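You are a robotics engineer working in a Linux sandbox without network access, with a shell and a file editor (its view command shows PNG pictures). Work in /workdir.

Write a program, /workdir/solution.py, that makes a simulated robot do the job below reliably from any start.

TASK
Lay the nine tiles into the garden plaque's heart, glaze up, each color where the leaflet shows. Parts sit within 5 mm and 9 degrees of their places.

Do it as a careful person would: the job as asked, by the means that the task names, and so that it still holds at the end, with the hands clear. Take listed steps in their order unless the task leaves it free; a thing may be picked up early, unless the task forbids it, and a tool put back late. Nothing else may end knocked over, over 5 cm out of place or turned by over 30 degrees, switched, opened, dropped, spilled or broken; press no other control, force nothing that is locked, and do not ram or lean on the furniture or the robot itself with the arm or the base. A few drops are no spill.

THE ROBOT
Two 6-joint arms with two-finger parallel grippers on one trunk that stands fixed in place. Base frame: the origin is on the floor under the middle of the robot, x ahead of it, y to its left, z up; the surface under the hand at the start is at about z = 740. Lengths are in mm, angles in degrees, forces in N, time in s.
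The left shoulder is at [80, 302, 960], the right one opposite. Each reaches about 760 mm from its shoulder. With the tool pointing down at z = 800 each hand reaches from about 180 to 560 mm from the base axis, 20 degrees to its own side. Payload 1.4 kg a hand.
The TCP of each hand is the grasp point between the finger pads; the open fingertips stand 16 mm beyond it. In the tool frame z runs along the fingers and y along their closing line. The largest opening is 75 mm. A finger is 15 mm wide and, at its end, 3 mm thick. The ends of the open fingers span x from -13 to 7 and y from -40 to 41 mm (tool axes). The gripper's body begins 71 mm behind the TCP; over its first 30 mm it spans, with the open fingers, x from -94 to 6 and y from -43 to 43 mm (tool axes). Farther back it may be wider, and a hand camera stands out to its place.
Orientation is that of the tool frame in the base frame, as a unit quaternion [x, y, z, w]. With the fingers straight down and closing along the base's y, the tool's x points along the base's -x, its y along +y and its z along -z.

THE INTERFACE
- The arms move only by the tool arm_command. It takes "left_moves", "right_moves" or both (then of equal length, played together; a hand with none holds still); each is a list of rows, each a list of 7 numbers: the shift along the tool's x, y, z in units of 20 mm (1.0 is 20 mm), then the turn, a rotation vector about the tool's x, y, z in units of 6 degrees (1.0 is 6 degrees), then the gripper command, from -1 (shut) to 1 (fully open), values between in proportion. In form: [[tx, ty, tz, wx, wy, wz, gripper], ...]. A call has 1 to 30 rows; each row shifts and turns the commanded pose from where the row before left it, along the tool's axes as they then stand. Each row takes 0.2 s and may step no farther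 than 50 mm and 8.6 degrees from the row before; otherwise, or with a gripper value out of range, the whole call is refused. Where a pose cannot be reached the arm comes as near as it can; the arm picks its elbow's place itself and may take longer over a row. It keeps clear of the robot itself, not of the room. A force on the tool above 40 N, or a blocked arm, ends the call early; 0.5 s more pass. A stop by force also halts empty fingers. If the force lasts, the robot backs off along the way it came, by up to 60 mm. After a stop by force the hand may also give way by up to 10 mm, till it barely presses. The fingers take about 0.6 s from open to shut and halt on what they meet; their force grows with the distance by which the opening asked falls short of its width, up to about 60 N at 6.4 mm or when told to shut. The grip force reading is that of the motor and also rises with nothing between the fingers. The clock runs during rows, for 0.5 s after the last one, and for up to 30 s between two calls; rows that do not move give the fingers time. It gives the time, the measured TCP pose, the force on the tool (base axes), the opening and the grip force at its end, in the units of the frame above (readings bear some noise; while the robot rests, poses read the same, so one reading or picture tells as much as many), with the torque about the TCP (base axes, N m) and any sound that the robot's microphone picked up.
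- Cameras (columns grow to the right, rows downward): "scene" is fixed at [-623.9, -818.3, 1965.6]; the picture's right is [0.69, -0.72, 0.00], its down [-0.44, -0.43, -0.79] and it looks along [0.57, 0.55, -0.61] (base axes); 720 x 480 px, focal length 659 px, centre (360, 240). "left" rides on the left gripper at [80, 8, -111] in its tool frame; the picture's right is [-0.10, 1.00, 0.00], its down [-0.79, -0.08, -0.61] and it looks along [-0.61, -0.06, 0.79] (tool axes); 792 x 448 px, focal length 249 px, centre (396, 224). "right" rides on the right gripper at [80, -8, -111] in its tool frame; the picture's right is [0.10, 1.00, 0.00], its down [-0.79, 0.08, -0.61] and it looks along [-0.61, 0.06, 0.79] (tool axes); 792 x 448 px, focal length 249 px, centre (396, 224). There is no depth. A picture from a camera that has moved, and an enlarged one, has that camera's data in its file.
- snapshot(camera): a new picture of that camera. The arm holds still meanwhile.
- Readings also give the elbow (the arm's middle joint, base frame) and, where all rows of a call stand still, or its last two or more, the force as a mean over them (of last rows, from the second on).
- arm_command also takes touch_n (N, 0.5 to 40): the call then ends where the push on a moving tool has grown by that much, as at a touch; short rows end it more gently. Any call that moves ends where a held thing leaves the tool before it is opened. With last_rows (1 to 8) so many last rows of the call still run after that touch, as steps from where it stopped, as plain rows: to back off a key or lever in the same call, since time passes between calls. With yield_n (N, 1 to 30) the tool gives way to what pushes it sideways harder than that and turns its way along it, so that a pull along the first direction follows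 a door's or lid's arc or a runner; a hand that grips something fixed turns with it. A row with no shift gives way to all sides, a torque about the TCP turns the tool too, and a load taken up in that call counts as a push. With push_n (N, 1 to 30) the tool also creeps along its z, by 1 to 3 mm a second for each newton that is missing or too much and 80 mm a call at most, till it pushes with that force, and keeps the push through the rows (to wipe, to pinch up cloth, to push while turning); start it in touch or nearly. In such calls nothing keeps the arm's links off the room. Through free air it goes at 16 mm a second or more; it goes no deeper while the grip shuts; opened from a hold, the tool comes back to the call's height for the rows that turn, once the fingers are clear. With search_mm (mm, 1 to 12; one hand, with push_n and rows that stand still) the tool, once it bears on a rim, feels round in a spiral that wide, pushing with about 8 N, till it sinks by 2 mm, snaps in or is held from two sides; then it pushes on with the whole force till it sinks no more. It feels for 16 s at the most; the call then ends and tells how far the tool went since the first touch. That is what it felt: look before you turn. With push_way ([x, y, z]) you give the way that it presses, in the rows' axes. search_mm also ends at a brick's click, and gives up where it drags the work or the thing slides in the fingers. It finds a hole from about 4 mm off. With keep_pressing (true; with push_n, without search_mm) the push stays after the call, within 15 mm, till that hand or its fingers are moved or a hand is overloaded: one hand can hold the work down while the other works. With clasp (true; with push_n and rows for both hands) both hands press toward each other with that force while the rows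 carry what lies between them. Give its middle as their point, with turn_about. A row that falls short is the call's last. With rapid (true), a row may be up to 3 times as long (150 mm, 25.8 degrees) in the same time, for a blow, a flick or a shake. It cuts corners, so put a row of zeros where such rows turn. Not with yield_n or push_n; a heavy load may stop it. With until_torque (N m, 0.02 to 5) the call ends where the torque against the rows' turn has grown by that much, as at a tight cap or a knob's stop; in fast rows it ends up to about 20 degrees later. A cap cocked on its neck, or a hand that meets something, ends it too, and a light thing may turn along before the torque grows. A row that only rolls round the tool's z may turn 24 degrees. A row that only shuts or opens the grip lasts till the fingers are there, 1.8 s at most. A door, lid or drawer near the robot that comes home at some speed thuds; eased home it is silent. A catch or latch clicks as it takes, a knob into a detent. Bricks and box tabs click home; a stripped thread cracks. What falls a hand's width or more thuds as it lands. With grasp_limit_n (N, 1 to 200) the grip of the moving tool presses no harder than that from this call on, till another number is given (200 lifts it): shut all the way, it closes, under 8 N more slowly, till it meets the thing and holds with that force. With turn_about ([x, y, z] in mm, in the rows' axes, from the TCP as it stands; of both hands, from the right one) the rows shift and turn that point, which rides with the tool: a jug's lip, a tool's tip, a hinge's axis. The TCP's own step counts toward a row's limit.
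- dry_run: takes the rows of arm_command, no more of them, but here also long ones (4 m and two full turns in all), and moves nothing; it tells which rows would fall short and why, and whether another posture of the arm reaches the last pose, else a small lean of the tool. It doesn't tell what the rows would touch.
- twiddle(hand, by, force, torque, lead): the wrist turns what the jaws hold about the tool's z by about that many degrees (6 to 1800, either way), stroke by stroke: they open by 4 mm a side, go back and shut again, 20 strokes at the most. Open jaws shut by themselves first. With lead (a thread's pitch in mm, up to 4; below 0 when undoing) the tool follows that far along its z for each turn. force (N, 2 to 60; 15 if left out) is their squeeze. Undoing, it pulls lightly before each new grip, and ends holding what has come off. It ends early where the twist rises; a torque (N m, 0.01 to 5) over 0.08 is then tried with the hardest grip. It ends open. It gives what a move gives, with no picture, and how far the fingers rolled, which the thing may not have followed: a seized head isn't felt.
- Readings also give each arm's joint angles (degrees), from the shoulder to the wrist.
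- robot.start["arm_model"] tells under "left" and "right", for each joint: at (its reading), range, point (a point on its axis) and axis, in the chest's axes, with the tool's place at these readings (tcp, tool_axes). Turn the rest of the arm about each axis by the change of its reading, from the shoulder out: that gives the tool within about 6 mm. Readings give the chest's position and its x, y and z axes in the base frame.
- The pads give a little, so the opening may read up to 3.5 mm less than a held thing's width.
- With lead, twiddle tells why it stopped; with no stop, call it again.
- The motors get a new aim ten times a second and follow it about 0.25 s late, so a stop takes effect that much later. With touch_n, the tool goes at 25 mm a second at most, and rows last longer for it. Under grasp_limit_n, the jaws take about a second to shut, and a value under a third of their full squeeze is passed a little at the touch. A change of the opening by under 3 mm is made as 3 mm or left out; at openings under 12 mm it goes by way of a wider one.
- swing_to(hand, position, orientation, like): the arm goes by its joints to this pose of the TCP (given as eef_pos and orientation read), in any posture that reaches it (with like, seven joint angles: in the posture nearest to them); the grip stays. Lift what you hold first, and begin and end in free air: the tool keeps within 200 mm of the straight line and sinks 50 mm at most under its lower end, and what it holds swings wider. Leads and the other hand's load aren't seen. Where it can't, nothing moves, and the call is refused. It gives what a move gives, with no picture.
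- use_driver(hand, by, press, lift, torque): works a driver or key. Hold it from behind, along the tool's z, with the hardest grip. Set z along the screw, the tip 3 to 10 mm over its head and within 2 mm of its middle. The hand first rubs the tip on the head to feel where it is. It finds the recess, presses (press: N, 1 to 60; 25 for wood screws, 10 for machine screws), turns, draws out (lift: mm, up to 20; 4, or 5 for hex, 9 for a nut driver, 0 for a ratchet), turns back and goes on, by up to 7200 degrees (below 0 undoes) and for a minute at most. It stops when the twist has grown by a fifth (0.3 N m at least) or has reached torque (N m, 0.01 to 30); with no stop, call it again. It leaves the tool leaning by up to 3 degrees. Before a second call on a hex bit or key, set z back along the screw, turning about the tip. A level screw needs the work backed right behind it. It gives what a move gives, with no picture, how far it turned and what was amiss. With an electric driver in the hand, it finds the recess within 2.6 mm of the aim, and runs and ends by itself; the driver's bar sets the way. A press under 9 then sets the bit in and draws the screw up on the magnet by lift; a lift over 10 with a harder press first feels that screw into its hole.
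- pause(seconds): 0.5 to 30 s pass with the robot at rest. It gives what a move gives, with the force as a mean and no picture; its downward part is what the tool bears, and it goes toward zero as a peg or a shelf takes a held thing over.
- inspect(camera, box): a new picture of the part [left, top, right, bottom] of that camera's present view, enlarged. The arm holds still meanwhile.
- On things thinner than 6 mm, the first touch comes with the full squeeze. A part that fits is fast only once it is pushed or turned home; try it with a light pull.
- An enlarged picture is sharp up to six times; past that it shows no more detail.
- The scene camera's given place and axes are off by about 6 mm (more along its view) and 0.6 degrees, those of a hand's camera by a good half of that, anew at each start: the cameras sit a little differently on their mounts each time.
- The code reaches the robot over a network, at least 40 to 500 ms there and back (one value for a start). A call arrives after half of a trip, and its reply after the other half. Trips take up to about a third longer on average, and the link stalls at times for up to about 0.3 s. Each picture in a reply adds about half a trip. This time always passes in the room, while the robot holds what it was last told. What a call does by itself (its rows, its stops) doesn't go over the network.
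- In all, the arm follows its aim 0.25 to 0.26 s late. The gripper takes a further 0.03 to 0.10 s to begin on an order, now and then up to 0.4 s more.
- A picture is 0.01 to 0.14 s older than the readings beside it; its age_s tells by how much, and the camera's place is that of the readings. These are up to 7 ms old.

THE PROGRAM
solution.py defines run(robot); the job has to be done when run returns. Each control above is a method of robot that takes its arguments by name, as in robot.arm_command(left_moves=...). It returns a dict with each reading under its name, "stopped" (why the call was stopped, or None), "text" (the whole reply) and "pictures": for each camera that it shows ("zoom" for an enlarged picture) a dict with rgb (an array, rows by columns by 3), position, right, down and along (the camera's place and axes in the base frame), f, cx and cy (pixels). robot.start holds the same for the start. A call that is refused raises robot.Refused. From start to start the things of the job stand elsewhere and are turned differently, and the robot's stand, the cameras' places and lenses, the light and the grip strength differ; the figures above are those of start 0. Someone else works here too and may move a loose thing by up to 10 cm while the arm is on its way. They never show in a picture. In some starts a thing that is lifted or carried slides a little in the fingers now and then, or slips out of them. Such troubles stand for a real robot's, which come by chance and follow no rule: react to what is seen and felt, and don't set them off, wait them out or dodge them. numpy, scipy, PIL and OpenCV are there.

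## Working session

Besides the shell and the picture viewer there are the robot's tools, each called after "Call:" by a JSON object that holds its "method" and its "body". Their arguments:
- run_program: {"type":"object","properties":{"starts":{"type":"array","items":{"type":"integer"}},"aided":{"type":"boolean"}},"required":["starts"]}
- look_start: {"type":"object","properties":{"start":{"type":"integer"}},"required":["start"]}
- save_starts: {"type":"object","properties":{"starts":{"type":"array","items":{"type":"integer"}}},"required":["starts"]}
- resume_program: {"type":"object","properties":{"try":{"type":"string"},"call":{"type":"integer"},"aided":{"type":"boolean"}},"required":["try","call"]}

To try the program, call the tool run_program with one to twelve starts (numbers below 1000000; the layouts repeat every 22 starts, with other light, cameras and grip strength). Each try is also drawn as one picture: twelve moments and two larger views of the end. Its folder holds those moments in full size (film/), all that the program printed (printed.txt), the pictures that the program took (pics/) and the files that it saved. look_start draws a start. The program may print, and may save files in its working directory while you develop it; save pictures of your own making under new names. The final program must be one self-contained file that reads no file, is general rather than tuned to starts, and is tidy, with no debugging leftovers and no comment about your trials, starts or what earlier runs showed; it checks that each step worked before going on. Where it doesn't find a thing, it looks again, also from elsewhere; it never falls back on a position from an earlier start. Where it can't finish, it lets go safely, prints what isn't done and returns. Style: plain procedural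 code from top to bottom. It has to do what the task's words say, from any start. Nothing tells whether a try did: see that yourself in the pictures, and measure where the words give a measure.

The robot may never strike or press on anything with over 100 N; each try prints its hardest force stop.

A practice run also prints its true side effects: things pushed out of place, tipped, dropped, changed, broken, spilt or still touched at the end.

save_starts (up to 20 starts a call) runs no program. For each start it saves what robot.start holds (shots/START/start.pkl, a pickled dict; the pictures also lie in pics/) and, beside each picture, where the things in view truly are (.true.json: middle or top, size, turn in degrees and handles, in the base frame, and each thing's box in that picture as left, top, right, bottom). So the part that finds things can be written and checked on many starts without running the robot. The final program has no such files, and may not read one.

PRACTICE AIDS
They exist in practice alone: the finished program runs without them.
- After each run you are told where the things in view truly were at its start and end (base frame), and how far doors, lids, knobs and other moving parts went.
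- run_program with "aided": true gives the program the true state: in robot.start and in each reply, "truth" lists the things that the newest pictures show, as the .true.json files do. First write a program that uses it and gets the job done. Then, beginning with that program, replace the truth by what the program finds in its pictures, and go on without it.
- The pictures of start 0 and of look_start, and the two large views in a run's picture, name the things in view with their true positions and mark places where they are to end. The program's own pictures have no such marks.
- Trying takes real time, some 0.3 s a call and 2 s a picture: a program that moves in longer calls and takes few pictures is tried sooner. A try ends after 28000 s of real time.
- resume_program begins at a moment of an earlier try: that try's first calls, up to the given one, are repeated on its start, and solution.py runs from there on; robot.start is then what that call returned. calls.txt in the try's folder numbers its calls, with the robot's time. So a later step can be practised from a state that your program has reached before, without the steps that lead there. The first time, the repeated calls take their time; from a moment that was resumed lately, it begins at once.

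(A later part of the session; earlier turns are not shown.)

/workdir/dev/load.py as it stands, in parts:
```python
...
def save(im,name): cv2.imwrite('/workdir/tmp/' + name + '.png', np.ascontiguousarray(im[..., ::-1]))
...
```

View /workdir/tmp/a.png

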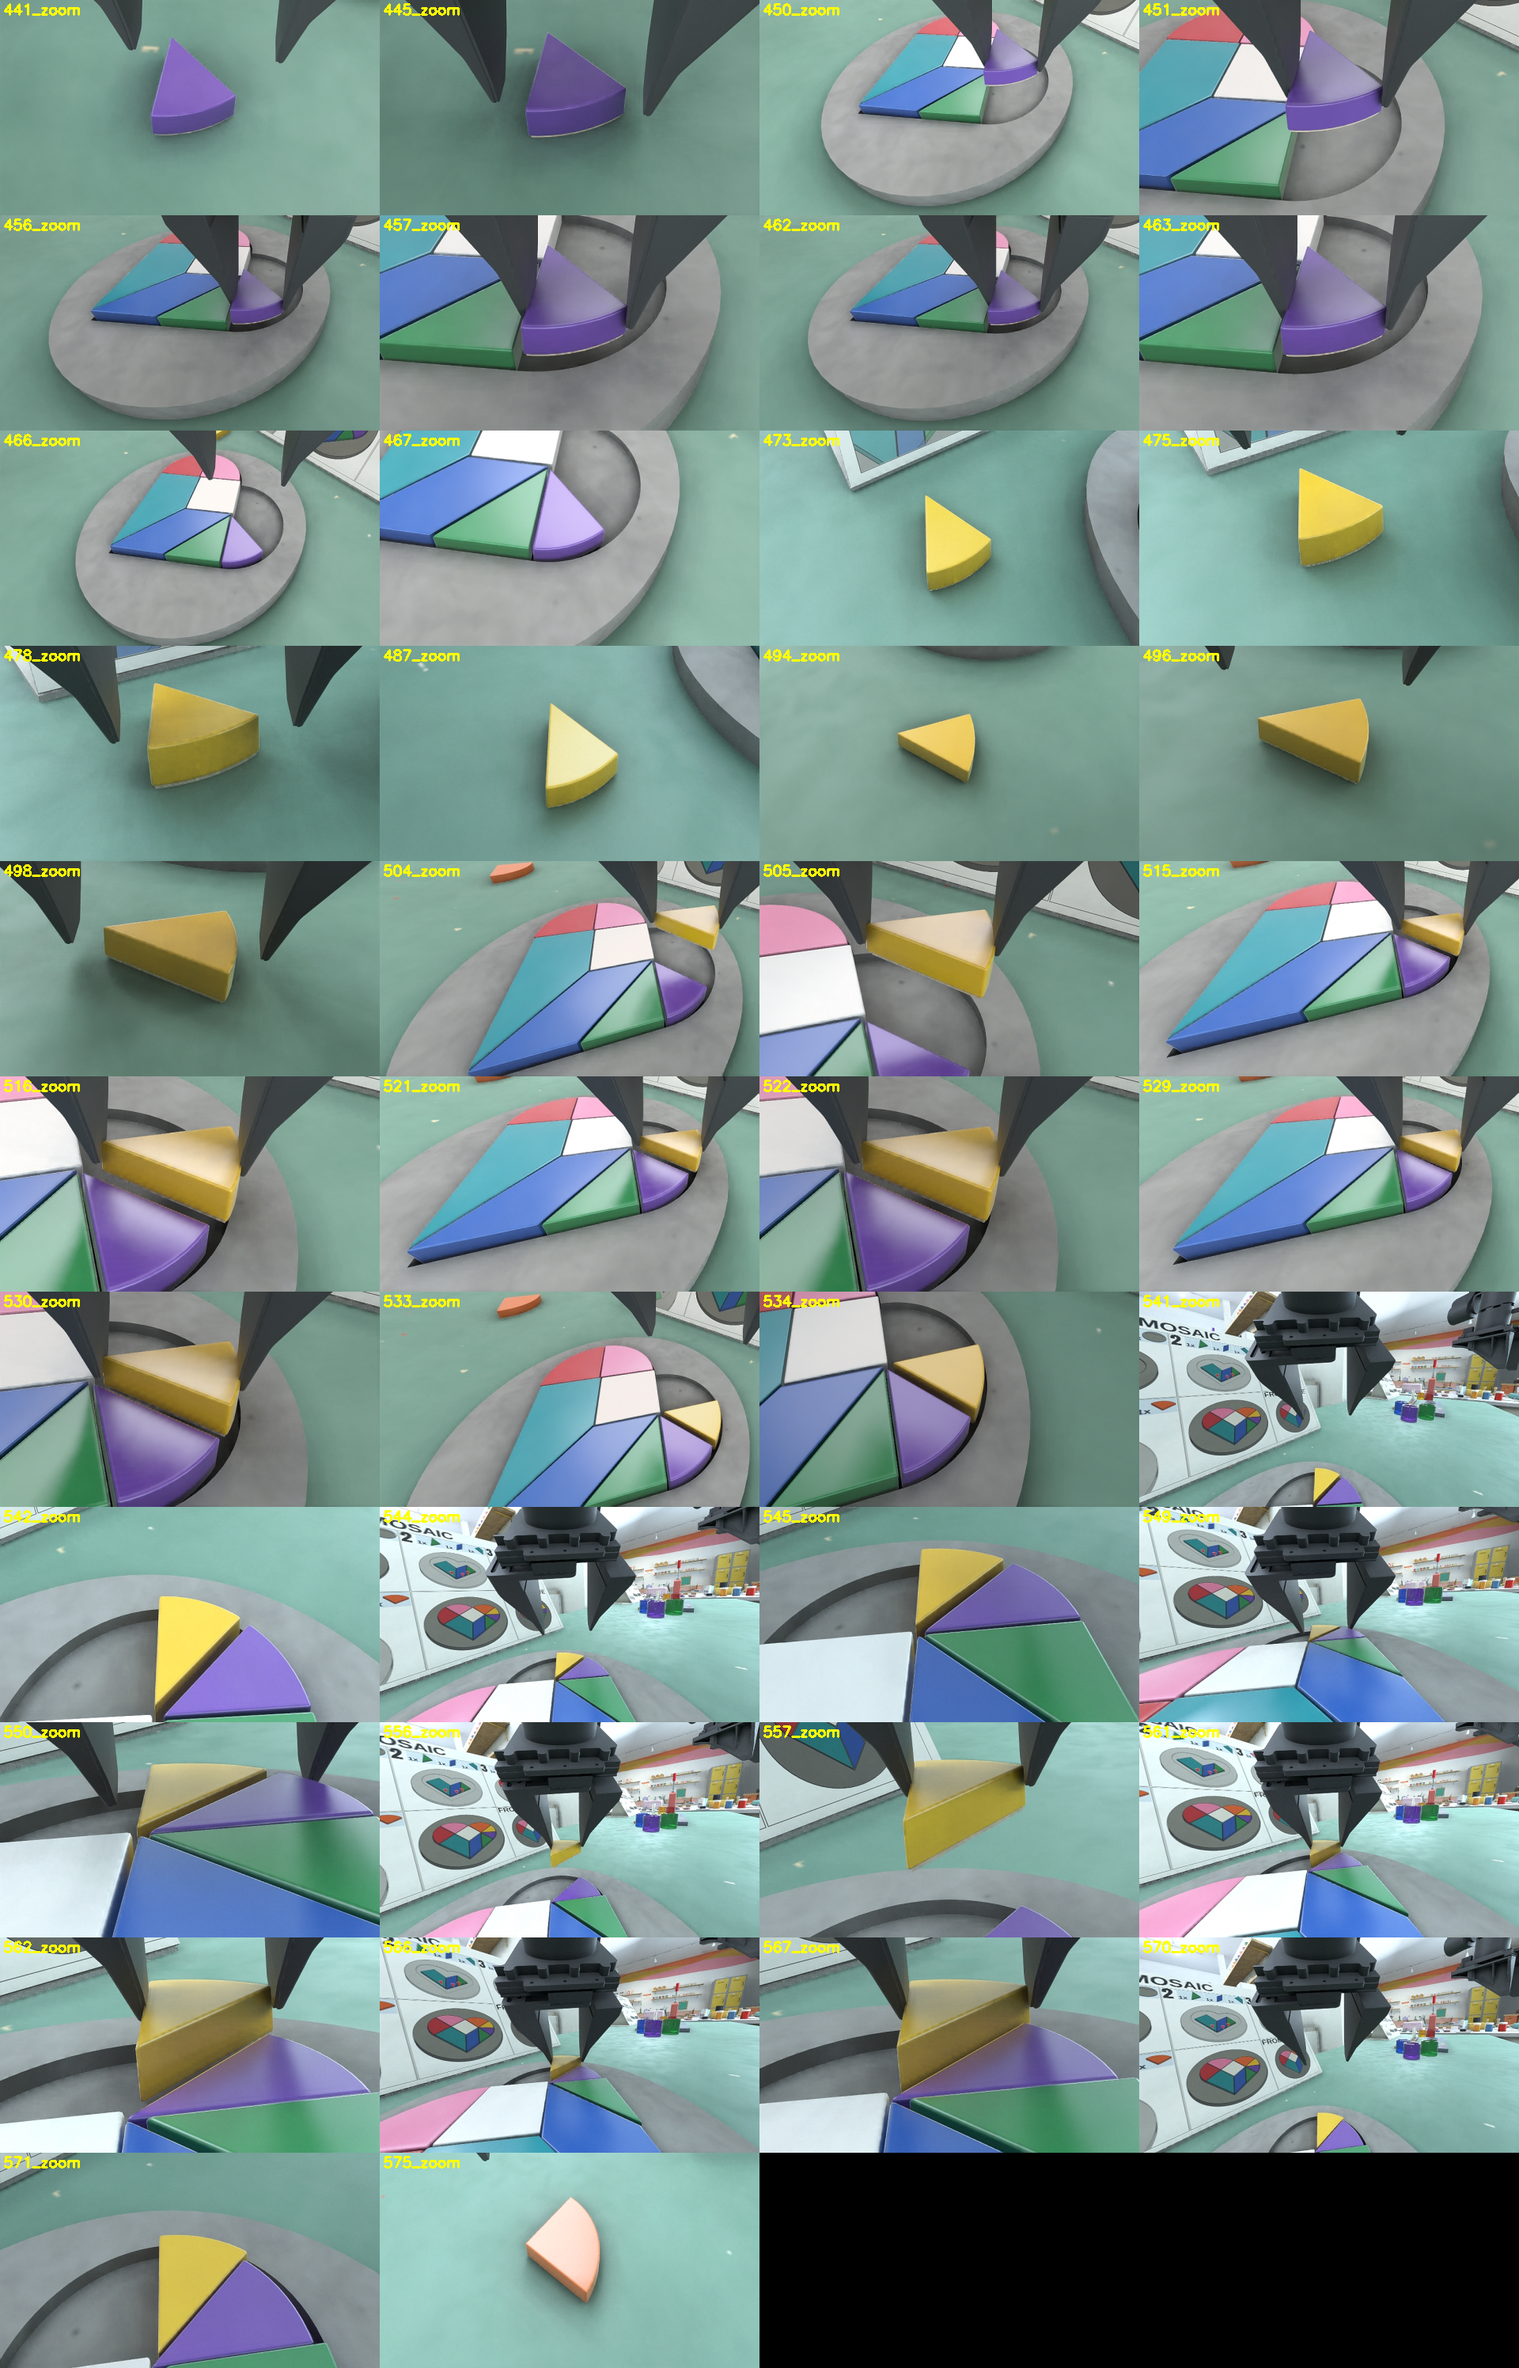

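```bash
cd /workdir && wc -l solution.py && cp solution.py tmp/before.py && dev/final.sh && cmp solution.py tmp/before.py && echo same && sed -n 1,60p solution.py
```

```text
1927 solution.py
1928 lines
spacing pose
spacing look
spacing bodies_of
spacing get_bearings
blank runs []
same
"""Lay the nine tiles into the garden plaque's heart, glaze up, as the leaflet shows.

The arms are soft and their readings are off, so the hand cameras lead. The program fits edge models of the fingers,
the plaque and the tiles to their pictures: first to calibrate each arm and to find the tiles, then before every grip
and every release. A tile is pinched by the top of its sides, put down and taken anew if the first grip cannot lay it,
lined up just above its place and let go. Every tile is then looked at where it lies, and pushed, dragged or laid again
if need be. After a setback, such as a tile that has slipped or been moved, the hands are cleared and the tile is sought
again.

Lengths are in mm and angles in degrees. A frame or pose is a 4 x 4 matrix, in the base frame unless stated.
"""
from contextlib import suppress
from copy import copy
from functools import partial
from itertools import product
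from types import SimpleNamespace as Record

import cv2
import numpy as np
from scipy.optimize import least_squares, minimize
from scipy.spatial import ConvexHull, QhullError
from scipy.spatial.distance import cdist
from scipy.spatial.transform import Rotation

TABLE = 740.0
UP = np.array([0.0, 0.0, 1.0])


# ---------------------------------------------------------------- frames

def pose(position=(0, 0, 0), turn=(0, 0, 0)):
    frame = np.eye(4)
    frame[:3, :3] = cv2.Rodrigues(np.radians(np.asarray(turn, float)))[0]
    frame[:3, 3] = position
    return frame


def apply(frame, points):
    return points @ frame[:3, :3].T + frame[:3, 3]


def inverse(frame):
    return np.linalg.inv(frame)


def nudged(frame, step):
    """The frame shifted by step[:3] and turned about its own origin by step[3:], in base axes."""
    moved = pose(turn=step[3:]) @ frame
    moved[:3, 3] = frame[:3, 3] + step[:3]
    return moved


def shifted(frame, shift):
    return pose(shift) @ frame


def between(a, b):
    """The step that nudges frame a onto frame b."""
    turn = Rotation.from_matrix(b[:3, :3] @ a[:3, :3].T).as_rotvec(degrees=True)
    return np.r_[b[:3, 3] - a[:3, 3], turn]
```

Call:
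{"method": "run_program", "body": {"starts": [330,331,333,334,337,341,343,345,348,351]}}

```text
start 330: the program ran to its end; ended at 1397 s after 594 calls; force stops 0; side effects: none; picture: runs/048_start330/film.png
truly, at the start (base frame, mm): teal mosaic tile middle [350.0, 309.0, 747.0], turned -9.0 degrees; orange mosaic tile middle [445.0, 375.0, 747.0], turned -142.0 degrees; green mosaic tile middle [685.0, 405.0, 747.0], turned 87.0 degrees; yellow mosaic tile middle [604.0, 328.0, 747.0], turned -25.0 degrees; pink mosaic tile middle [412.0, 541.0, 747.0], turned -139.0 degrees; blue mosaic tile middle [339.0, -201.0, 747.0], turned -73.0 degrees; red mosaic tile middle [482.0, -195.0, 747.0], turned -89.0 degrees; purple mosaic tile middle [502.0, -126.0, 747.0], turned 70.0 degrees; white mosaic tile middle [602.0, -191.0, 747.0], turned -65.0 degrees; green candle jar middle [465.0, -515.0, 771.0], turned -90.0 degrees; purple candle jar middle [515.0, -430.0, 771.0], turned -90.0 degrees; garden plaque middle [515.0, 100.0, 749.0], turned -90.0 degrees; blue candle jar middle [560.0, -515.0, 771.0], turned -90.0 degrees; wick bar middle [575.0, -600.0, 748.0], turned 2.0 degrees; wick bar middle [580.0, -648.0, 748.0], turned -1.0 degrees
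truly, at the end (base frame, mm): teal mosaic tile middle [478.0, 120.0, 760.0], turned -46.0 degrees; orange mosaic tile middle [571.0, 62.0, 760.0], turned -45.0 degrees; green mosaic tile middle [496.0, 62.0, 760.0], turned -45.0 degrees; yellow mosaic tile middle [540.0, 30.0, 760.0], turned -45.0 degrees; pink mosaic tile middle [572.0, 139.0, 760.0], turned -45.0 degrees; blue mosaic tile middle [477.0, 81.0, 760.0], turned -45.0 degrees; red mosaic tile middle [534.0, 175.0, 760.0], turned -45.0 degrees; purple mosaic tile middle [528.0, 30.0, 760.0], turned -44.0 degrees; white mosaic tile middle [534.0, 101.0, 760.0], turned -45.0 degrees; green candle jar middle [465.0, -515.0, 771.0], turned -90.0 degrees; purple candle jar middle [515.0, -430.0, 771.0], turned -90.0 degrees; blue candle jar middle [560.0, -515.0, 771.0], turned -90.0 degrees; wick bar middle [575.0, -600.0, 748.0], turned 2.0 degrees; wick bar middle [580.0, -648.0, 748.0], turned -1.0 degrees; wick bar middle [575.0, -696.0, 748.0], turned 1.0 degrees; wick bar middle [580.0, -744.0, 748.0], turned -2.0 degrees
Setback: the green tile is not where it was seen.
Setback: left arm: stopped in row 8 (left hand): the held thing left the tool.
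All nine tiles lie in their places.

start 331: the program ran to its end; ended at 1174 s after 541 calls; force stops 0; side effects: none; picture: runs/048_start331/film.png
truly, at the start (base frame, mm): teal mosaic tile middle [458.0, 222.0, 747.0], turned -165.0 degrees; orange mosaic tile middle [585.0, 304.0, 747.0], turned -124.0 degrees; green mosaic tile middle [552.0, 171.0, 747.0], turned -132.0 degrees; yellow mosaic tile middle [634.0, 167.0, 747.0], turned -161.0 degrees; pink mosaic tile middle [369.0, 264.0, 747.0], turned 166.0 degrees; blue mosaic tile middle [287.0, -51.0, 747.0], turned 82.0 degrees; red mosaic tile middle [603.0, -331.0, 747.0], turned -76.0 degrees; purple mosaic tile middle [388.0, -213.0, 747.0], turned -3.0 degrees; white mosaic tile middle [495.0, -229.0, 747.0], turned -11.0 degrees; garden plaque middle [515.0, 0.0, 749.0], turned -90.0 degrees
truly, at the end (base frame, mm): teal mosaic tile middle [478.0, 18.0, 760.0], turned -45.0 degrees; orange mosaic tile middle [571.0, -39.0, 760.0], turned -44.0 degrees; green mosaic tile middle [496.0, -38.0, 760.0], turned -46.0 degrees; yellow mosaic tile middle [541.0, -72.0, 760.0], turned -45.0 degrees; pink mosaic tile middle [573.0, 39.0, 760.0], turned -45.0 degrees; blue mosaic tile middle [477.0, -20.0, 760.0], turned -46.0 degrees; red mosaic tile middle [533.0, 76.0, 760.0], turned -45.0 degrees; purple mosaic tile middle [528.0, -70.0, 760.0], turned -44.0 degrees; white mosaic tile middle [535.0, -1.0, 760.0], turned 45.0 degrees; green candle jar middle [465.0, -615.0, 771.0], turned -90.0 degrees; purple candle jar middle [515.0, -530.0, 771.0], turned -90.0 degrees; blue candle jar middle [560.0, -615.0, 771.0], turned -90.0 degrees; wick bar middle [575.0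, -700.0, 748.0], turned 2.0 degrees; wick bar middle [580.0, -748.0, 748.0], turned -1.0 degrees
All nine tiles lie in their places.

start 333: the program ran to its end; ended at 1298 s after 652 calls; force stops 0; side effects: none; picture: runs/048_start333/film.png
truly, at the start (base frame, mm): teal mosaic tile middle [562.0, 161.0, 747.0], turned 89.0 degrees; orange mosaic tile middle [560.0, 329.0, 747.0], turned 66.0 degrees; green mosaic tile middle [321.0, 184.0, 747.0], turned -86.0 degrees; yellow mosaic tile middle [752.0, 206.0, 747.0], turned -123.0 degrees; pink mosaic tile middle [455.0, 347.0, 747.0], turned -41.0 degrees; blue mosaic tile middle [337.0, -144.0, 747.0], turned 107.0 degrees; red mosaic tile middle [545.0, -374.0, 747.0], turned 2.0 degrees; purple mosaic tile middle [512.0, -268.0, 747.0], turned 89.0 degrees; white mosaic tile middle [760.0, -371.0, 747.0], turned 59.0 degrees; green candle jar middle [515.0, -665.0, 771.0], turned -90.0 degrees; purple candle jar middle [565.0, -580.0, 771.0], turned -90.0 degrees
truly, at the end (base frame, mm): teal mosaic tile middle [528.0, -31.0, 760.0], turned -44.0 degrees; orange mosaic tile middle [623.0, -89.0, 760.0], turned -45.0 degrees; green mosaic tile middle [544.0, -88.0, 760.0], turned -45.0 degrees; yellow mosaic tile middle [590.0, -122.0, 760.0], turned -45.0 degrees; pink mosaic tile middle [622.0, -11.0, 760.0], turned -45.0 degrees; blue mosaic tile middle [528.0, -70.0, 760.0], turned 135.0 degrees; red mosaic tile middle [585.0, 26.0, 760.0], turned -45.0 degrees; purple mosaic tile middle [579.0, -120.0, 760.0], turned -44.0 degrees; white mosaic tile middle [585.0, -50.0, 760.0], turned 45.0 degrees; purple candle jar middle [565.0, -580.0, 771.0], turned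 -90.0 degrees; green candle jar middle [515.0, -665.0, 771.0], turned -90.0 degrees; blue candle jar middle [610.0, -665.0, 771.0], turned -90.0 degrees; wick bar middle [625.0, -750.0, 748.0], turned 2.0 degrees
All nine tiles lie in their places.

start 334: the program ran to its end; ended at 1547 s after 665 calls; force stops 0; side effects: none; picture: runs/048_start334/film.png
truly, at the start (base frame, mm): teal mosaic tile middle [528.0, 143.0, 747.0], turned -155.0 degrees; orange mosaic tile middle [333.0, 183.0, 747.0], turned 155.0 degrees; green mosaic tile middle [472.0, 277.0, 747.0], turned 100.0 degrees; yellow mosaic tile middle [604.0, 334.0, 747.0], turned 66.0 degrees; pink mosaic tile middle [470.0, 360.0, 747.0], turned -175.0 degrees; blue mosaic tile middle [525.0, -245.0, 747.0], turned 168.0 degrees; red mosaic tile middle [436.0, -410.0, 747.0], turned 76.0 degrees; purple mosaic tile middle [548.0, -399.0, 747.0], turned -141.0 degrees; white mosaic tile middle [639.0, -318.0, 747.0], turned 97.0 degrees; purple candle jar middle [565.0, -580.0, 771.0], turned -90.0 degrees; green candle jar middle [515.0, -665.0, 771.0], turned -90.0 degrees
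truly, at the end (base frame, mm): teal mosaic tile middle [529.0, -31.0, 760.0], turned -45.0 degrees; orange mosaic tile middle [622.0, -87.0, 760.0], turned -43.0 degrees; green mosaic tile middle [546.0, -88.0, 760.0], turned -44.0 degrees; yellow mosaic tile middle [592.0, -121.0, 760.0], turned -43.0 degrees; pink mosaic tile middle [621.0, -11.0, 760.0], turned -45.0 degrees; blue mosaic tile middle [529.0, -69.0, 760.0], turned 134.0 degrees; red mosaic tile middle [584.0, 25.0, 760.0], turned -45.0 degrees; purple mosaic tile middle [581.0, -122.0, 760.0], turned -43.0 degrees; white mosaic tile middle [583.0, -50.0, 760.0], turned 135.0 degrees; green candle jar middle [515.0, -665.0, 771.0], turned -90.0 degrees; purple candle jar middle [565.0, -580.0, 771.0], turned -90.0 degrees; blue candle jar middle [610.0, -665.0, 771.0], turned -90.0 degrees; wick bar middle [625.0, -750.0, 748.0], turned 2.0 degrees
Setback: the blue tile is not where it was seen.
Setback: right arm: stopped in row 7 (right hand): the held thing left the tool.
All nine tiles lie in their places.

start 337: the program ran to its end; ended at 1149 s after 579 calls; force stops 0; side effects: none; picture: runs/048_start337/film.png
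truly, at the start (base frame, mm): teal mosaic tile middle [394.0, 288.0, 747.0], turned -148.0 degrees; orange mosaic tile middle [381.0, 147.0, 747.0], turned 12.0 degrees; green mosaic tile middle [592.0, 64.0, 747.0], turned -78.0 degrees; yellow mosaic tile middle [491.0, 261.0, 747.0], turned -134.0 degrees; pink mosaic tile middle [520.0, 168.0, 747.0], turned 37.0 degrees; blue mosaic tile middle [500.0, -293.0, 747.0], turned 161.0 degrees; red mosaic tile middle [472.0, -449.0, 747.0], turned 137.0 degrees; purple mosaic tile middle [642.0, -284.0, 747.0], turned 48.0 degrees; white mosaic tile middle [400.0, -329.0, 747.0], turned -177.0 degrees; garden plaque middle [515.0, -100.0, 749.0], turned -90.0 degrees
truly, at the end (base frame, mm): teal mosaic tile middle [479.0, -81.0, 760.0], turned -45.0 degrees; orange mosaic tile middle [571.0, -138.0, 760.0], turned -44.0 degrees; green mosaic tile middle [496.0, -139.0, 760.0], turned -44.0 degrees; yellow mosaic tile middle [540.0, -171.0, 760.0], turned -45.0 degrees; pink mosaic tile middle [572.0, -61.0, 760.0], turned -46.0 degrees; blue mosaic tile middle [478.0, -119.0, 760.0], turned 135.0 degrees; red mosaic tile middle [534.0, -25.0, 760.0], turned -45.0 degrees; purple mosaic tile middle [527.0, -169.0, 760.0], turned -44.0 degrees; white mosaic tile middle [535.0, -100.0, 760.0], turned -44.0 degrees; purple candle jar middle [515.0, -630.0, 771.0], turned -90.0 degrees; green candle jar middle [465.0, -715.0, 771.0], turned -90.0 degrees; blue candle jar middle [560.0, -715.0, 771.0], turned -90.0 degrees
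All nine tiles lie in their places.

start 341: the program ran to its end; ended at 1025 s after 488 calls; force stops 0; side effects: none; picture: runs/048_start341/film.png
truly, at the start (base frame, mm): teal mosaic tile middle [592.0, 262.0, 747.0], turned -92.0 degrees; orange mosaic tile middle [362.0, 389.0, 747.0], turned 85.0 degrees; green mosaic tile middle [640.0, 410.0, 747.0], turned 96.0 degrees; yellow mosaic tile middle [334.0, 200.0, 747.0], turned -131.0 degrees; pink mosaic tile middle [509.0, 376.0, 747.0], turned 76.0 degrees; blue mosaic tile middle [498.0, -114.0, 747.0], turned -52.0 degrees; red mosaic tile middle [527.0, -229.0, 747.0], turned 97.0 degrees; purple mosaic tile middle [250.0, -81.0, 747.0], turned -102.0 degrees; white mosaic tile middle [662.0, -85.0, 747.0], turned 22.0 degrees; green candle jar middle [465.0, -515.0, 771.0], turned -90.0 degrees; purple candle jar middle [515.0, -430.0, 771.0], turned -90.0 degrees; garden plaque middle [515.0, 100.0, 749.0], turned -90.0 degrees; blue candle jar middle [560.0, -515.0, 771.0], turned -90.0 degrees; wick bar middle [575.0, -600.0, 748.0], turned 2.0 degrees; wick bar middle [580.0, -648.0, 748.0], turned -1.0 degrees
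truly, at the end (base frame, mm): teal mosaic tile middle [479.0, 120.0, 760.0], turned -45.0 degrees; orange mosaic tile middle [572.0, 62.0, 760.0], turned -45.0 degrees; green mosaic tile middle [496.0, 62.0, 760.0], turned -44.0 degrees; yellow mosaic tile middle [541.0, 28.0, 760.0], turned -45.0 degrees; pink mosaic tile middle [571.0, 136.0, 760.0], turned -45.0 degrees; blue mosaic tile middle [478.0, 82.0, 760.0], turned -45.0 degrees; red mosaic tile middle [534.0, 177.0, 760.0], turned -45.0 degrees; purple mosaic tile middle [530.0, 29.0, 760.0], turned -44.0 degrees; white mosaic tile middle [533.0, 100.0, 760.0], turned 45.0 degrees; green candle jar middle [465.0, -515.0, 771.0], turned -90.0 degrees; purple candle jar middle [515.0, -430.0, 771.0], turned -90.0 degrees; blue candle jar middle [560.0, -515.0, 771.0], turned -90.0 degrees; wick bar middle [575.0, -600.0, 748.0], turned 2.0 degrees; wick bar middle [580.0, -648.0, 748.0], turned -1.0 degrees; wick bar middle [575.0, -696.0, 748.0], turned 1.0 degrees; wick bar middle [580.0, -744.0, 748.0], turned -2.0 degrees
All nine tiles lie in their places.

start 343: the program ran to its end; ended at 1313 s after 620 calls; force stops 0; side effects: none; picture: runs/048_start343/film.png
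truly, at the start (base frame, mm): teal mosaic tile middle [543.0, 89.0, 747.0], turned -5.0 degrees; orange mosaic tile middle [275.0, 102.0, 747.0], turned 13.0 degrees; green mosaic tile middle [720.0, 125.0, 747.0], turned 129.0 degrees; yellow mosaic tile middle [593.0, 206.0, 747.0], turned -105.0 degrees; pink mosaic tile middle [278.0, 228.0, 747.0], turned 57.0 degrees; blue mosaic tile middle [301.0, -305.0, 747.0], turned -76.0 degrees; red mosaic tile middle [529.0, -369.0, 747.0], turned -71.0 degrees; purple mosaic tile middle [621.0, -309.0, 747.0], turned -155.0 degrees; white mosaic tile middle [563.0, -490.0, 747.0], turned -20.0 degrees; garden plaque middle [515.0, -100.0, 749.0], turned -90.0 degrees
truly, at the end (base frame, mm): teal mosaic tile middle [478.0, -82.0, 760.0], turned -45.0 degrees; orange mosaic tile middle [571.0, -139.0, 760.0], turned -45.0 degrees; green mosaic tile middle [496.0, -138.0, 760.0], turned -45.0 degrees; yellow mosaic tile middle [542.0, -172.0, 760.0], turned -45.0 degrees; pink mosaic tile middle [571.0, -62.0, 760.0], turned -45.0 degrees; blue mosaic tile middle [478.0, -119.0, 760.0], turned -45.0 degrees; red mosaic tile middle [535.0, -25.0, 760.0], turned -45.0 degrees; purple mosaic tile middle [526.0, -170.0, 760.0], turned -45.0 degrees; white mosaic tile middle [534.0, -101.0, 760.0], turned 45.0 degrees; purple candle jar middle [515.0, -630.0, 771.0], turned -90.0 degrees; green candle jar middle [465.0, -715.0, 771.0], turned -90.0 degrees; blue candle jar middle [560.0, -715.0, 771.0], turned -90.0 degrees; wick bar middle [575.0, -800.0, 748.0], turned 2.0 degrees
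All nine tiles lie in their places.

start 345: the program ran to its end; ended at 1071 s after 520 calls; force stops 0; side effects: none; picture: runs/048_start345/film.png
truly, at the start (base frame, mm): teal mosaic tile middle [621.0, 272.0, 747.0], turned -97.0 degrees; orange mosaic tile middle [310.0, 236.0, 747.0], turned 21.0 degrees; green mosaic tile middle [503.0, 236.0, 747.0], turned -172.0 degrees; yellow mosaic tile middle [635.0, 451.0, 747.0], turned 123.0 degrees; pink mosaic tile middle [476.0, 341.0, 747.0], turned -60.0 degrees; blue mosaic tile middle [356.0, -308.0, 747.0], turned 174.0 degrees; red mosaic tile middle [575.0, -233.0, 747.0], turned -146.0 degrees; purple mosaic tile middle [453.0, -413.0, 747.0], turned 47.0 degrees; white mosaic tile middle [548.0, -419.0, 747.0], turned -142.0 degrees; garden plaque middle [515.0, 0.0, 749.0], turned -90.0 degrees
truly, at the end (base frame, mm): teal mosaic tile middle [480.0, 21.0, 760.0], turned -44.0 degrees; orange mosaic tile middle [571.0, -38.0, 760.0], turned -44.0 degrees; green mosaic tile middle [498.0, -39.0, 760.0], turned -45.0 degrees; yellow mosaic tile middle [540.0, -71.0, 760.0], turned -45.0 degrees; pink mosaic tile middle [573.0, 35.0, 760.0], turned -45.0 degrees; blue mosaic tile middle [477.0, -19.0, 760.0], turned 134.0 degrees; red mosaic tile middle [535.0, 76.0, 760.0], turned -46.0 degrees; purple mosaic tile middle [530.0, -71.0, 760.0], turned -44.0 degrees; white mosaic tile middle [535.0, 0.0, 760.0], turned -45.0 degrees; green candle jar middle [465.0, -615.0, 771.0], turned -90.0 degrees; purple candle jar middle [515.0, -530.0, 771.0], turned -90.0 degrees; blue candle jar middle [560.0, -615.0, 771.0], turned -90.0 degrees; wick bar middle [575.0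, -700.0, 748.0], turned 2.0 degrees; wick bar middle [580.0, -748.0, 748.0], turned -1.0 degrees; wick bar middle [575.0, -796.0, 748.0], turned 1.0 degrees
Setback: the blue tile is not where it was seen.
All nine tiles lie in their places.

start 348: the program ran to its end; ended at 927 s after 484 calls; force stops 0; side effects: none; picture: runs/048_start348/film.png
truly, at the start (base frame, mm): teal mosaic tile middle [289.0, -37.0, 747.0], turned -95.0 degrees; orange mosaic tile middle [376.0, 128.0, 747.0], turned -37.0 degrees; green mosaic tile middle [583.0, 155.0, 747.0], turned 174.0 degrees; yellow mosaic tile middle [482.0, 311.0, 747.0], turned 9.0 degrees; pink mosaic tile middle [663.0, 286.0, 747.0], turned -43.0 degrees; blue mosaic tile middle [385.0, -278.0, 747.0], turned 171.0 degrees; red mosaic tile middle [362.0, -437.0, 747.0], turned -85.0 degrees; purple mosaic tile middle [563.0, -268.0, 747.0], turned 167.0 degrees; white mosaic tile middle [513.0, -403.0, 747.0], turned 108.0 degrees; garden plaque middle [515.0, -100.0, 749.0], turned -90.0 degrees
truly, at the end (base frame, mm): teal mosaic tile middle [479.0, -80.0, 760.0], turned -45.0 degrees; orange mosaic tile middle [570.0, -139.0, 760.0], turned -44.0 degrees; green mosaic tile middle [496.0, -139.0, 760.0], turned -45.0 degrees; yellow mosaic tile middle [539.0, -171.0, 760.0], turned -45.0 degrees; pink mosaic tile middle [572.0, -62.0, 760.0], turned -46.0 degrees; blue mosaic tile middle [478.0, -118.0, 760.0], turned 136.0 degrees; red mosaic tile middle [534.0, -24.0, 760.0], turned -45.0 degrees; purple mosaic tile middle [527.0, -171.0, 760.0], turned -45.0 degrees; white mosaic tile middle [534.0, -100.0, 760.0], turned -135.0 degrees; purple candle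 jar middle [515.0, -630.0, 771.0], turned -90.0 degrees; green candle jar middle [465.0, -715.0, 771.0], turned -90.0 degrees; blue candle jar middle [560.0, -715.0, 771.0], turned -90.0 degrees; wick bar middle [575.0, -800.0, 748.0], turned 2.0 degrees
Setback: the green tile is not where it was seen.
All nine tiles lie in their places.

start 351: the program ran to its end; ended at 936 s after 491 calls; force stops 0; side effects: none; picture: runs/048_start351/film.png
truly, at the start (base frame, mm): teal mosaic tile middle [365.0, 351.0, 747.0], turned -142.0 degrees; orange mosaic tile middle [519.0, 475.0, 747.0], turned 3.0 degrees; green mosaic tile middle [595.0, 189.0, 747.0], turned 87.0 degrees; yellow mosaic tile middle [601.0, 277.0, 747.0], turned -89.0 degrees; pink mosaic tile middle [491.0, 277.0, 747.0], turned 125.0 degrees; blue mosaic tile middle [532.0, -236.0, 747.0], turned 2.0 degrees; red mosaic tile middle [404.0, -175.0, 747.0], turned -42.0 degrees; purple mosaic tile middle [658.0, -325.0, 747.0], turned -72.0 degrees; white mosaic tile middle [475.0, -405.0, 747.0], turned 42.0 degrees; green candle jar middle [465.0, -615.0, 771.0], turned -90.0 degrees; purple candle jar middle [515.0, -530.0, 771.0], turned -90.0 degrees; blue candle jar middle [560.0, -615.0, 771.0], turned -90.0 degrees
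truly, at the end (base frame, mm): teal mosaic tile middle [479.0, 19.0, 760.0], turned -45.0 degrees; orange mosaic tile middle [573.0, -38.0, 760.0], turned -45.0 degrees; green mosaic tile middle [497.0, -40.0, 760.0], turned -44.0 degrees; yellow mosaic tile middle [542.0, -70.0, 760.0], turned -45.0 degrees; pink mosaic tile middle [573.0, 37.0, 760.0], turned -46.0 degrees; blue mosaic tile middle [477.0, -19.0, 760.0], turned -46.0 degrees; red mosaic tile middle [535.0, 75.0, 760.0], turned -45.0 degrees; purple mosaic tile middle [530.0, -70.0, 760.0], turned -45.0 degrees; white mosaic tile middle [535.0, -1.0, 760.0], turned 135.0 degrees; green candle jar middle [465.0, -615.0, 771.0], turned -90.0 degrees; purple candle jar middle [515.0, -530.0, 771.0], turned -90.0 degrees; blue candle jar middle [560.0, -615.0, 771.0], turned -90.0 degrees; wick bar middle [575.0, -700.0, 748.0], turned 2.0 degrees; wick bar middle [580.0, -748.0, 748.0], turned -1.0 degrees; wick bar middle [575.0, -796.0, 748.0], turned 1.0 degrees
Setback: right arm: stopped in row 9 (right hand): the held thing left the tool.
All nine tiles lie in their places.
```

```bash
cd /workdir && cp solution.py tmp/final_048.py && rm -rf tmp/src_048 && cp -r src tmp/src_048 && ls runs/048_start330 runs/048_start330/film | head -40 && cat > dev/t56.py <<'EOF'
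import numpy as np
nom=dict(green=(-18.1,-39.2),blue=(-37.2,-19.1),teal=(-36.7,19.6),white=(20.1,0),red=(20.1,76.3),pink=(58.2,38.2),purple=(13.8,-71.1),yellow=(26.3,-71.1),orange=(58.2,-38.2))
order='teal orange green yellow pink blue red purple white'.split()
data={
330:((515,100),[(478,120),(571,62),(496,62),(540,30),(572,139),(477,81),(534,175),(528,30),(534,101)]),
331:((515,0),[(478,18),(571,-39),(496,-38),(541,-72),(573,39),(477,-20),(533,76),(528,-70),(535,-1)]),
333:((565,-50),[(528,-31),(623,-89),(544,-88),(590,-122),(622,-11),(528,-70),(585,26),(579,-120),(585,-50)]),
334:((565,-50),[(529,-31),(622,-87),(546,-88),(592,-121),(621,-11),(529,-69),(584,25),(581,-122),(583,-50)]),
337:((515,-100),[(479,-81),(571,-138),(496,-139),(540,-171),(572,-61),(478,-119),(534,-25),(527,-169),(535,-100)]),
341:((515,100),[(479,120),(572,62),(496,62),(541,28),(571,136),(478,82),(534,177),(530,29),(533,100)]),
343:((515,-100),[(478,-82),(571,-139),(496,-138),(542,-172),(571,-62),(478,-119),(535,-25),(526,-170),(534,-101)]),
345:((515,0),[(480,21),(571,-38),(498,-39),(540,-71),(573,35),(477,-19),(535,76),(530,-71),(535,0)]),
348:((515,-100),[(479,-80),(570,-139),(496,-139),(539,-171),(572,-62),(478,-118),(534,-24),(527,-171),(534,-100)]),
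351:((515,0),[(479,19),(573,-38),(497,-40),(542,-70),(573,37),(477,-19),(535,75),(530,-70),(535,-1)]),
}
for s,(c,ps) in data.items():
    e={n:np.hypot(*(np.array(p)-c-np.array(nom[n]))) for n,p in zip(order,ps)}
    w=max(e,key=e.get); print(s,w,round(e[w],1),'mean',round(np.mean(list(e.values())),1))
EOF
python3 dev/t56.py
```

```text
runs/048_start330:
calls.txt
film
film.png
pics
printed.txt
solution.py

runs/048_start330/film:
00_0s.png
01_39s.png
02_80s.png
03_152s.png
04_233s.png
05_324s.png
06_450s.png
07_632s.png
08_829s.png
09_1028s.png
10_1205s.png
11_1397s.png
330 orange 2.2 mean 1.4
331 orange 2.3 mean 1.4
333 green 3.1 mean 1.1
334 purple 2.4 mean 1.6
337 purple 2.8 mean 1.3
341 pink 3.1 mean 1.5
343 purple 3.0 mean 1.6
345 pink 3.2 mean 1.4
348 orange 3.3 mean 1.5
351 purple 1.6 mean 1.0
```

View /workdir/runs/048_start330/film.png

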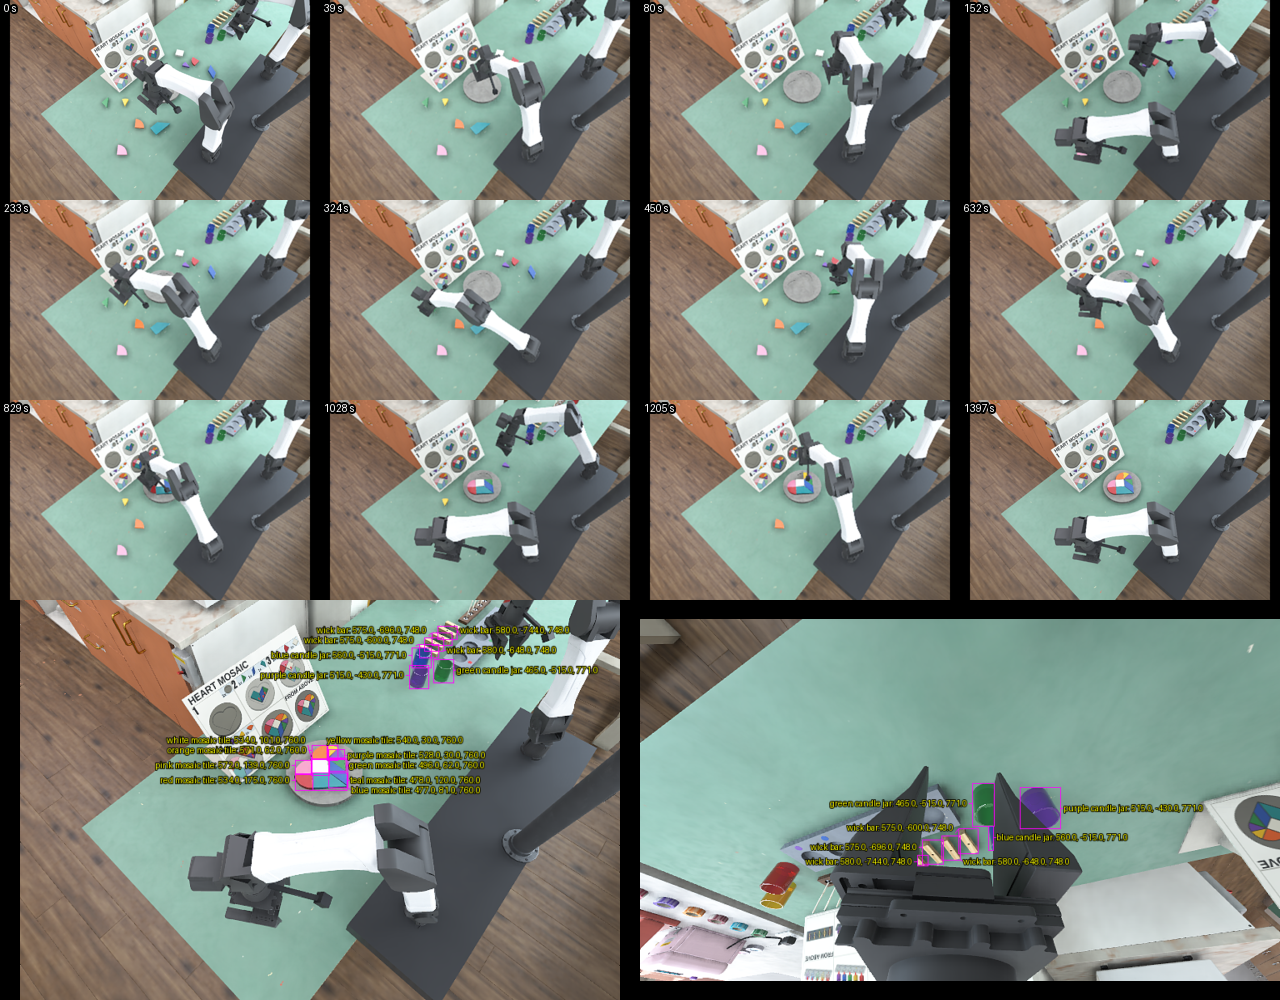

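```bash
cd /workdir && ls runs/048_start330/pics | tail -5; cat > dev/t57.py <<'EOF'
import sys,glob,re,json,numpy as np
from PIL import Image, ImageDraw
run=sys.argv[1]
dirs=sorted(glob.glob(f'runs/{run}_start*'))
sheet=Image.new('RGB',(5*390,2*390*((len(dirs)+9)//10)))
py={0:100,1:0,2:-100,3:-50,4:-50,5:50,6:100,7:-100,8:50,9:-100,10:-100,11:100,12:0,13:-100,14:0,15:0,16:-100,17:-50,18:-100,19:-100,20:-100,21:0}
C=np.array([-623.9,-818.3,1965.6]);R=np.array([0.69,-0.72,0]);D=np.array([-0.44,-0.43,-0.79]);A=np.array([0.57,0.55,-0.61])
for i,d in enumerate(dirs):
    s=int(d.split('start')[1])
    f=sorted(glob.glob(d+'/film/*.png'))[-1]
    im=Image.open(f).convert('RGB')
    if i==0: print(im.size)
    a=np.asarray(im).astype(int)
    # find the heart by its pink and orange next to each other
    m=(a[...,0]>200)&(a[...,1]>110)&(a[...,1]<180)&(a[...,2]<110)
    sheet.paste(im.resize((390,260)),((i%5)*390,(i//5)*390))
    ImageDraw.Draw(sheet).text(((i%5)*390+3,(i//5)*390+3),str(s),fill='red')
sheet.save('tmp/a.png')
EOF
python3 dev/t57.py 048; ls runs/048_start330/pics | grep -c scene; ls runs/048_start330/pics | grep scene | tail -3
```

```text
649_zoom.png
650_zoom.json
650_zoom.png
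651_zoom.json
651_zoom.png
(640, 400)
2
000_scene.json
000_scene.png
```

```bash
cd /workdir && cat > dev/t57.py <<'EOF'
import sys,glob,re,json,numpy as np,cv2
from PIL import Image, ImageDraw
run=sys.argv[1]
dirs=sorted(glob.glob(f'runs/{run}_start*'))
sheet=Image.new('RGB',(5*360,300*((len(dirs)+4)//5)))
for i,d in enumerate(dirs):
    s=int(d.split('start')[1])
    f=sorted(glob.glob(d+'/film/*.png'))[-1]
    im=Image.open(f).convert('RGB')
    a=np.asarray(im)
    hsv=cv2.cvtColor(a,cv2.COLOR_RGB2HSV).astype(float)
    # most colourful 50 px window with many hues
    sat=(hsv[...,1]>90)&(hsv[...,2]>120)
    score=np.ones(a.shape[:2])
    for lo,hi in ((0,8),(8,20),(20,35),(88,102),(102,118)):
        m=(sat&(hsv[...,0]>=lo)&(hsv[...,0]<hi)).astype(np.float32)
        score*=np.minimum(cv2.blur(m,(56,46)),0.08)+1e-4
    y,x=np.unravel_index(np.argmax(cv2.GaussianBlur(score,(0,0),6)),score.shape)
    sheet.paste(im.crop((x-54,y-45,x+54,y+45)).resize((360,300),Image.BICUBIC),((i%5)*360,(i//5)*300))
    ImageDraw.Draw(sheet).text(((i%5)*360+3,(i//5)*300+3),str(s),fill='red')
sheet.save('tmp/a.png')
EOF
python3 dev/t57.py 048
```

```text
(no output)
```

View /workdir/tmp/a.png

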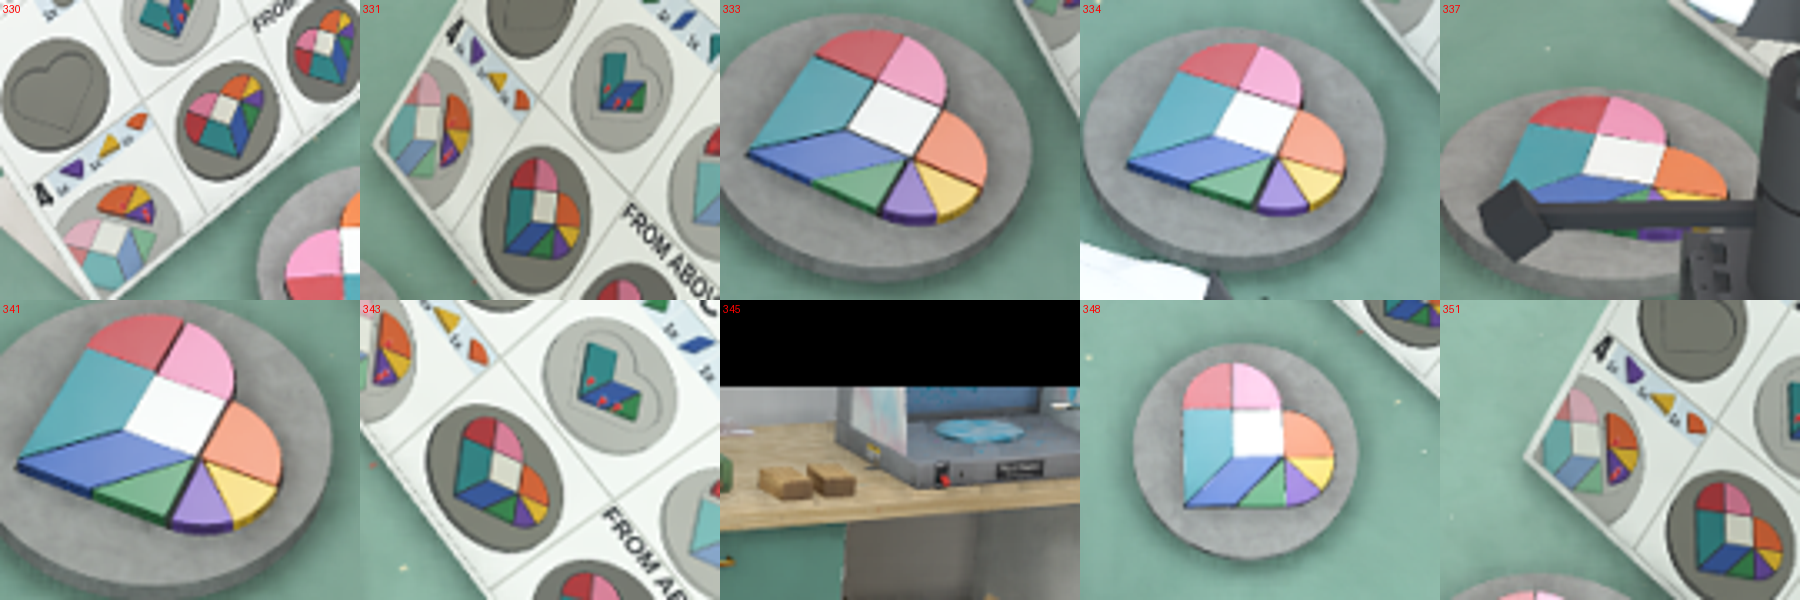

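```bash
cd /workdir && cat > dev/t58.py <<'EOF'
import sys,glob,re,json,numpy as np,cv2
from PIL import Image, ImageDraw
run=sys.argv[1]
dirs=sorted(glob.glob(f'runs/{run}_start*'))
W,H=400,300
sheet=Image.new('RGB',(4*W,H*((len(dirs)+3)//4)))
for i,d in enumerate(dirs):
    s=int(d.split('start')[1])
    fs=sorted(glob.glob(d+'/pics/*zoom.png'),key=lambda f:int(f.split('/')[-1].split('_')[0]))
    im=Image.open(fs[int(sys.argv[2])]).convert('RGB')
    im.thumbnail((W,H))
    sheet.paste(im,((i%4)*W,(i//4)*H))
    ImageDraw.Draw(sheet).text(((i%4)*W+3,(i//4)*H+3),str(s),fill='red')
sheet.save('tmp/a.png')
EOF
python3 dev/t58.py 048 -1
```

```text
(no output)
```

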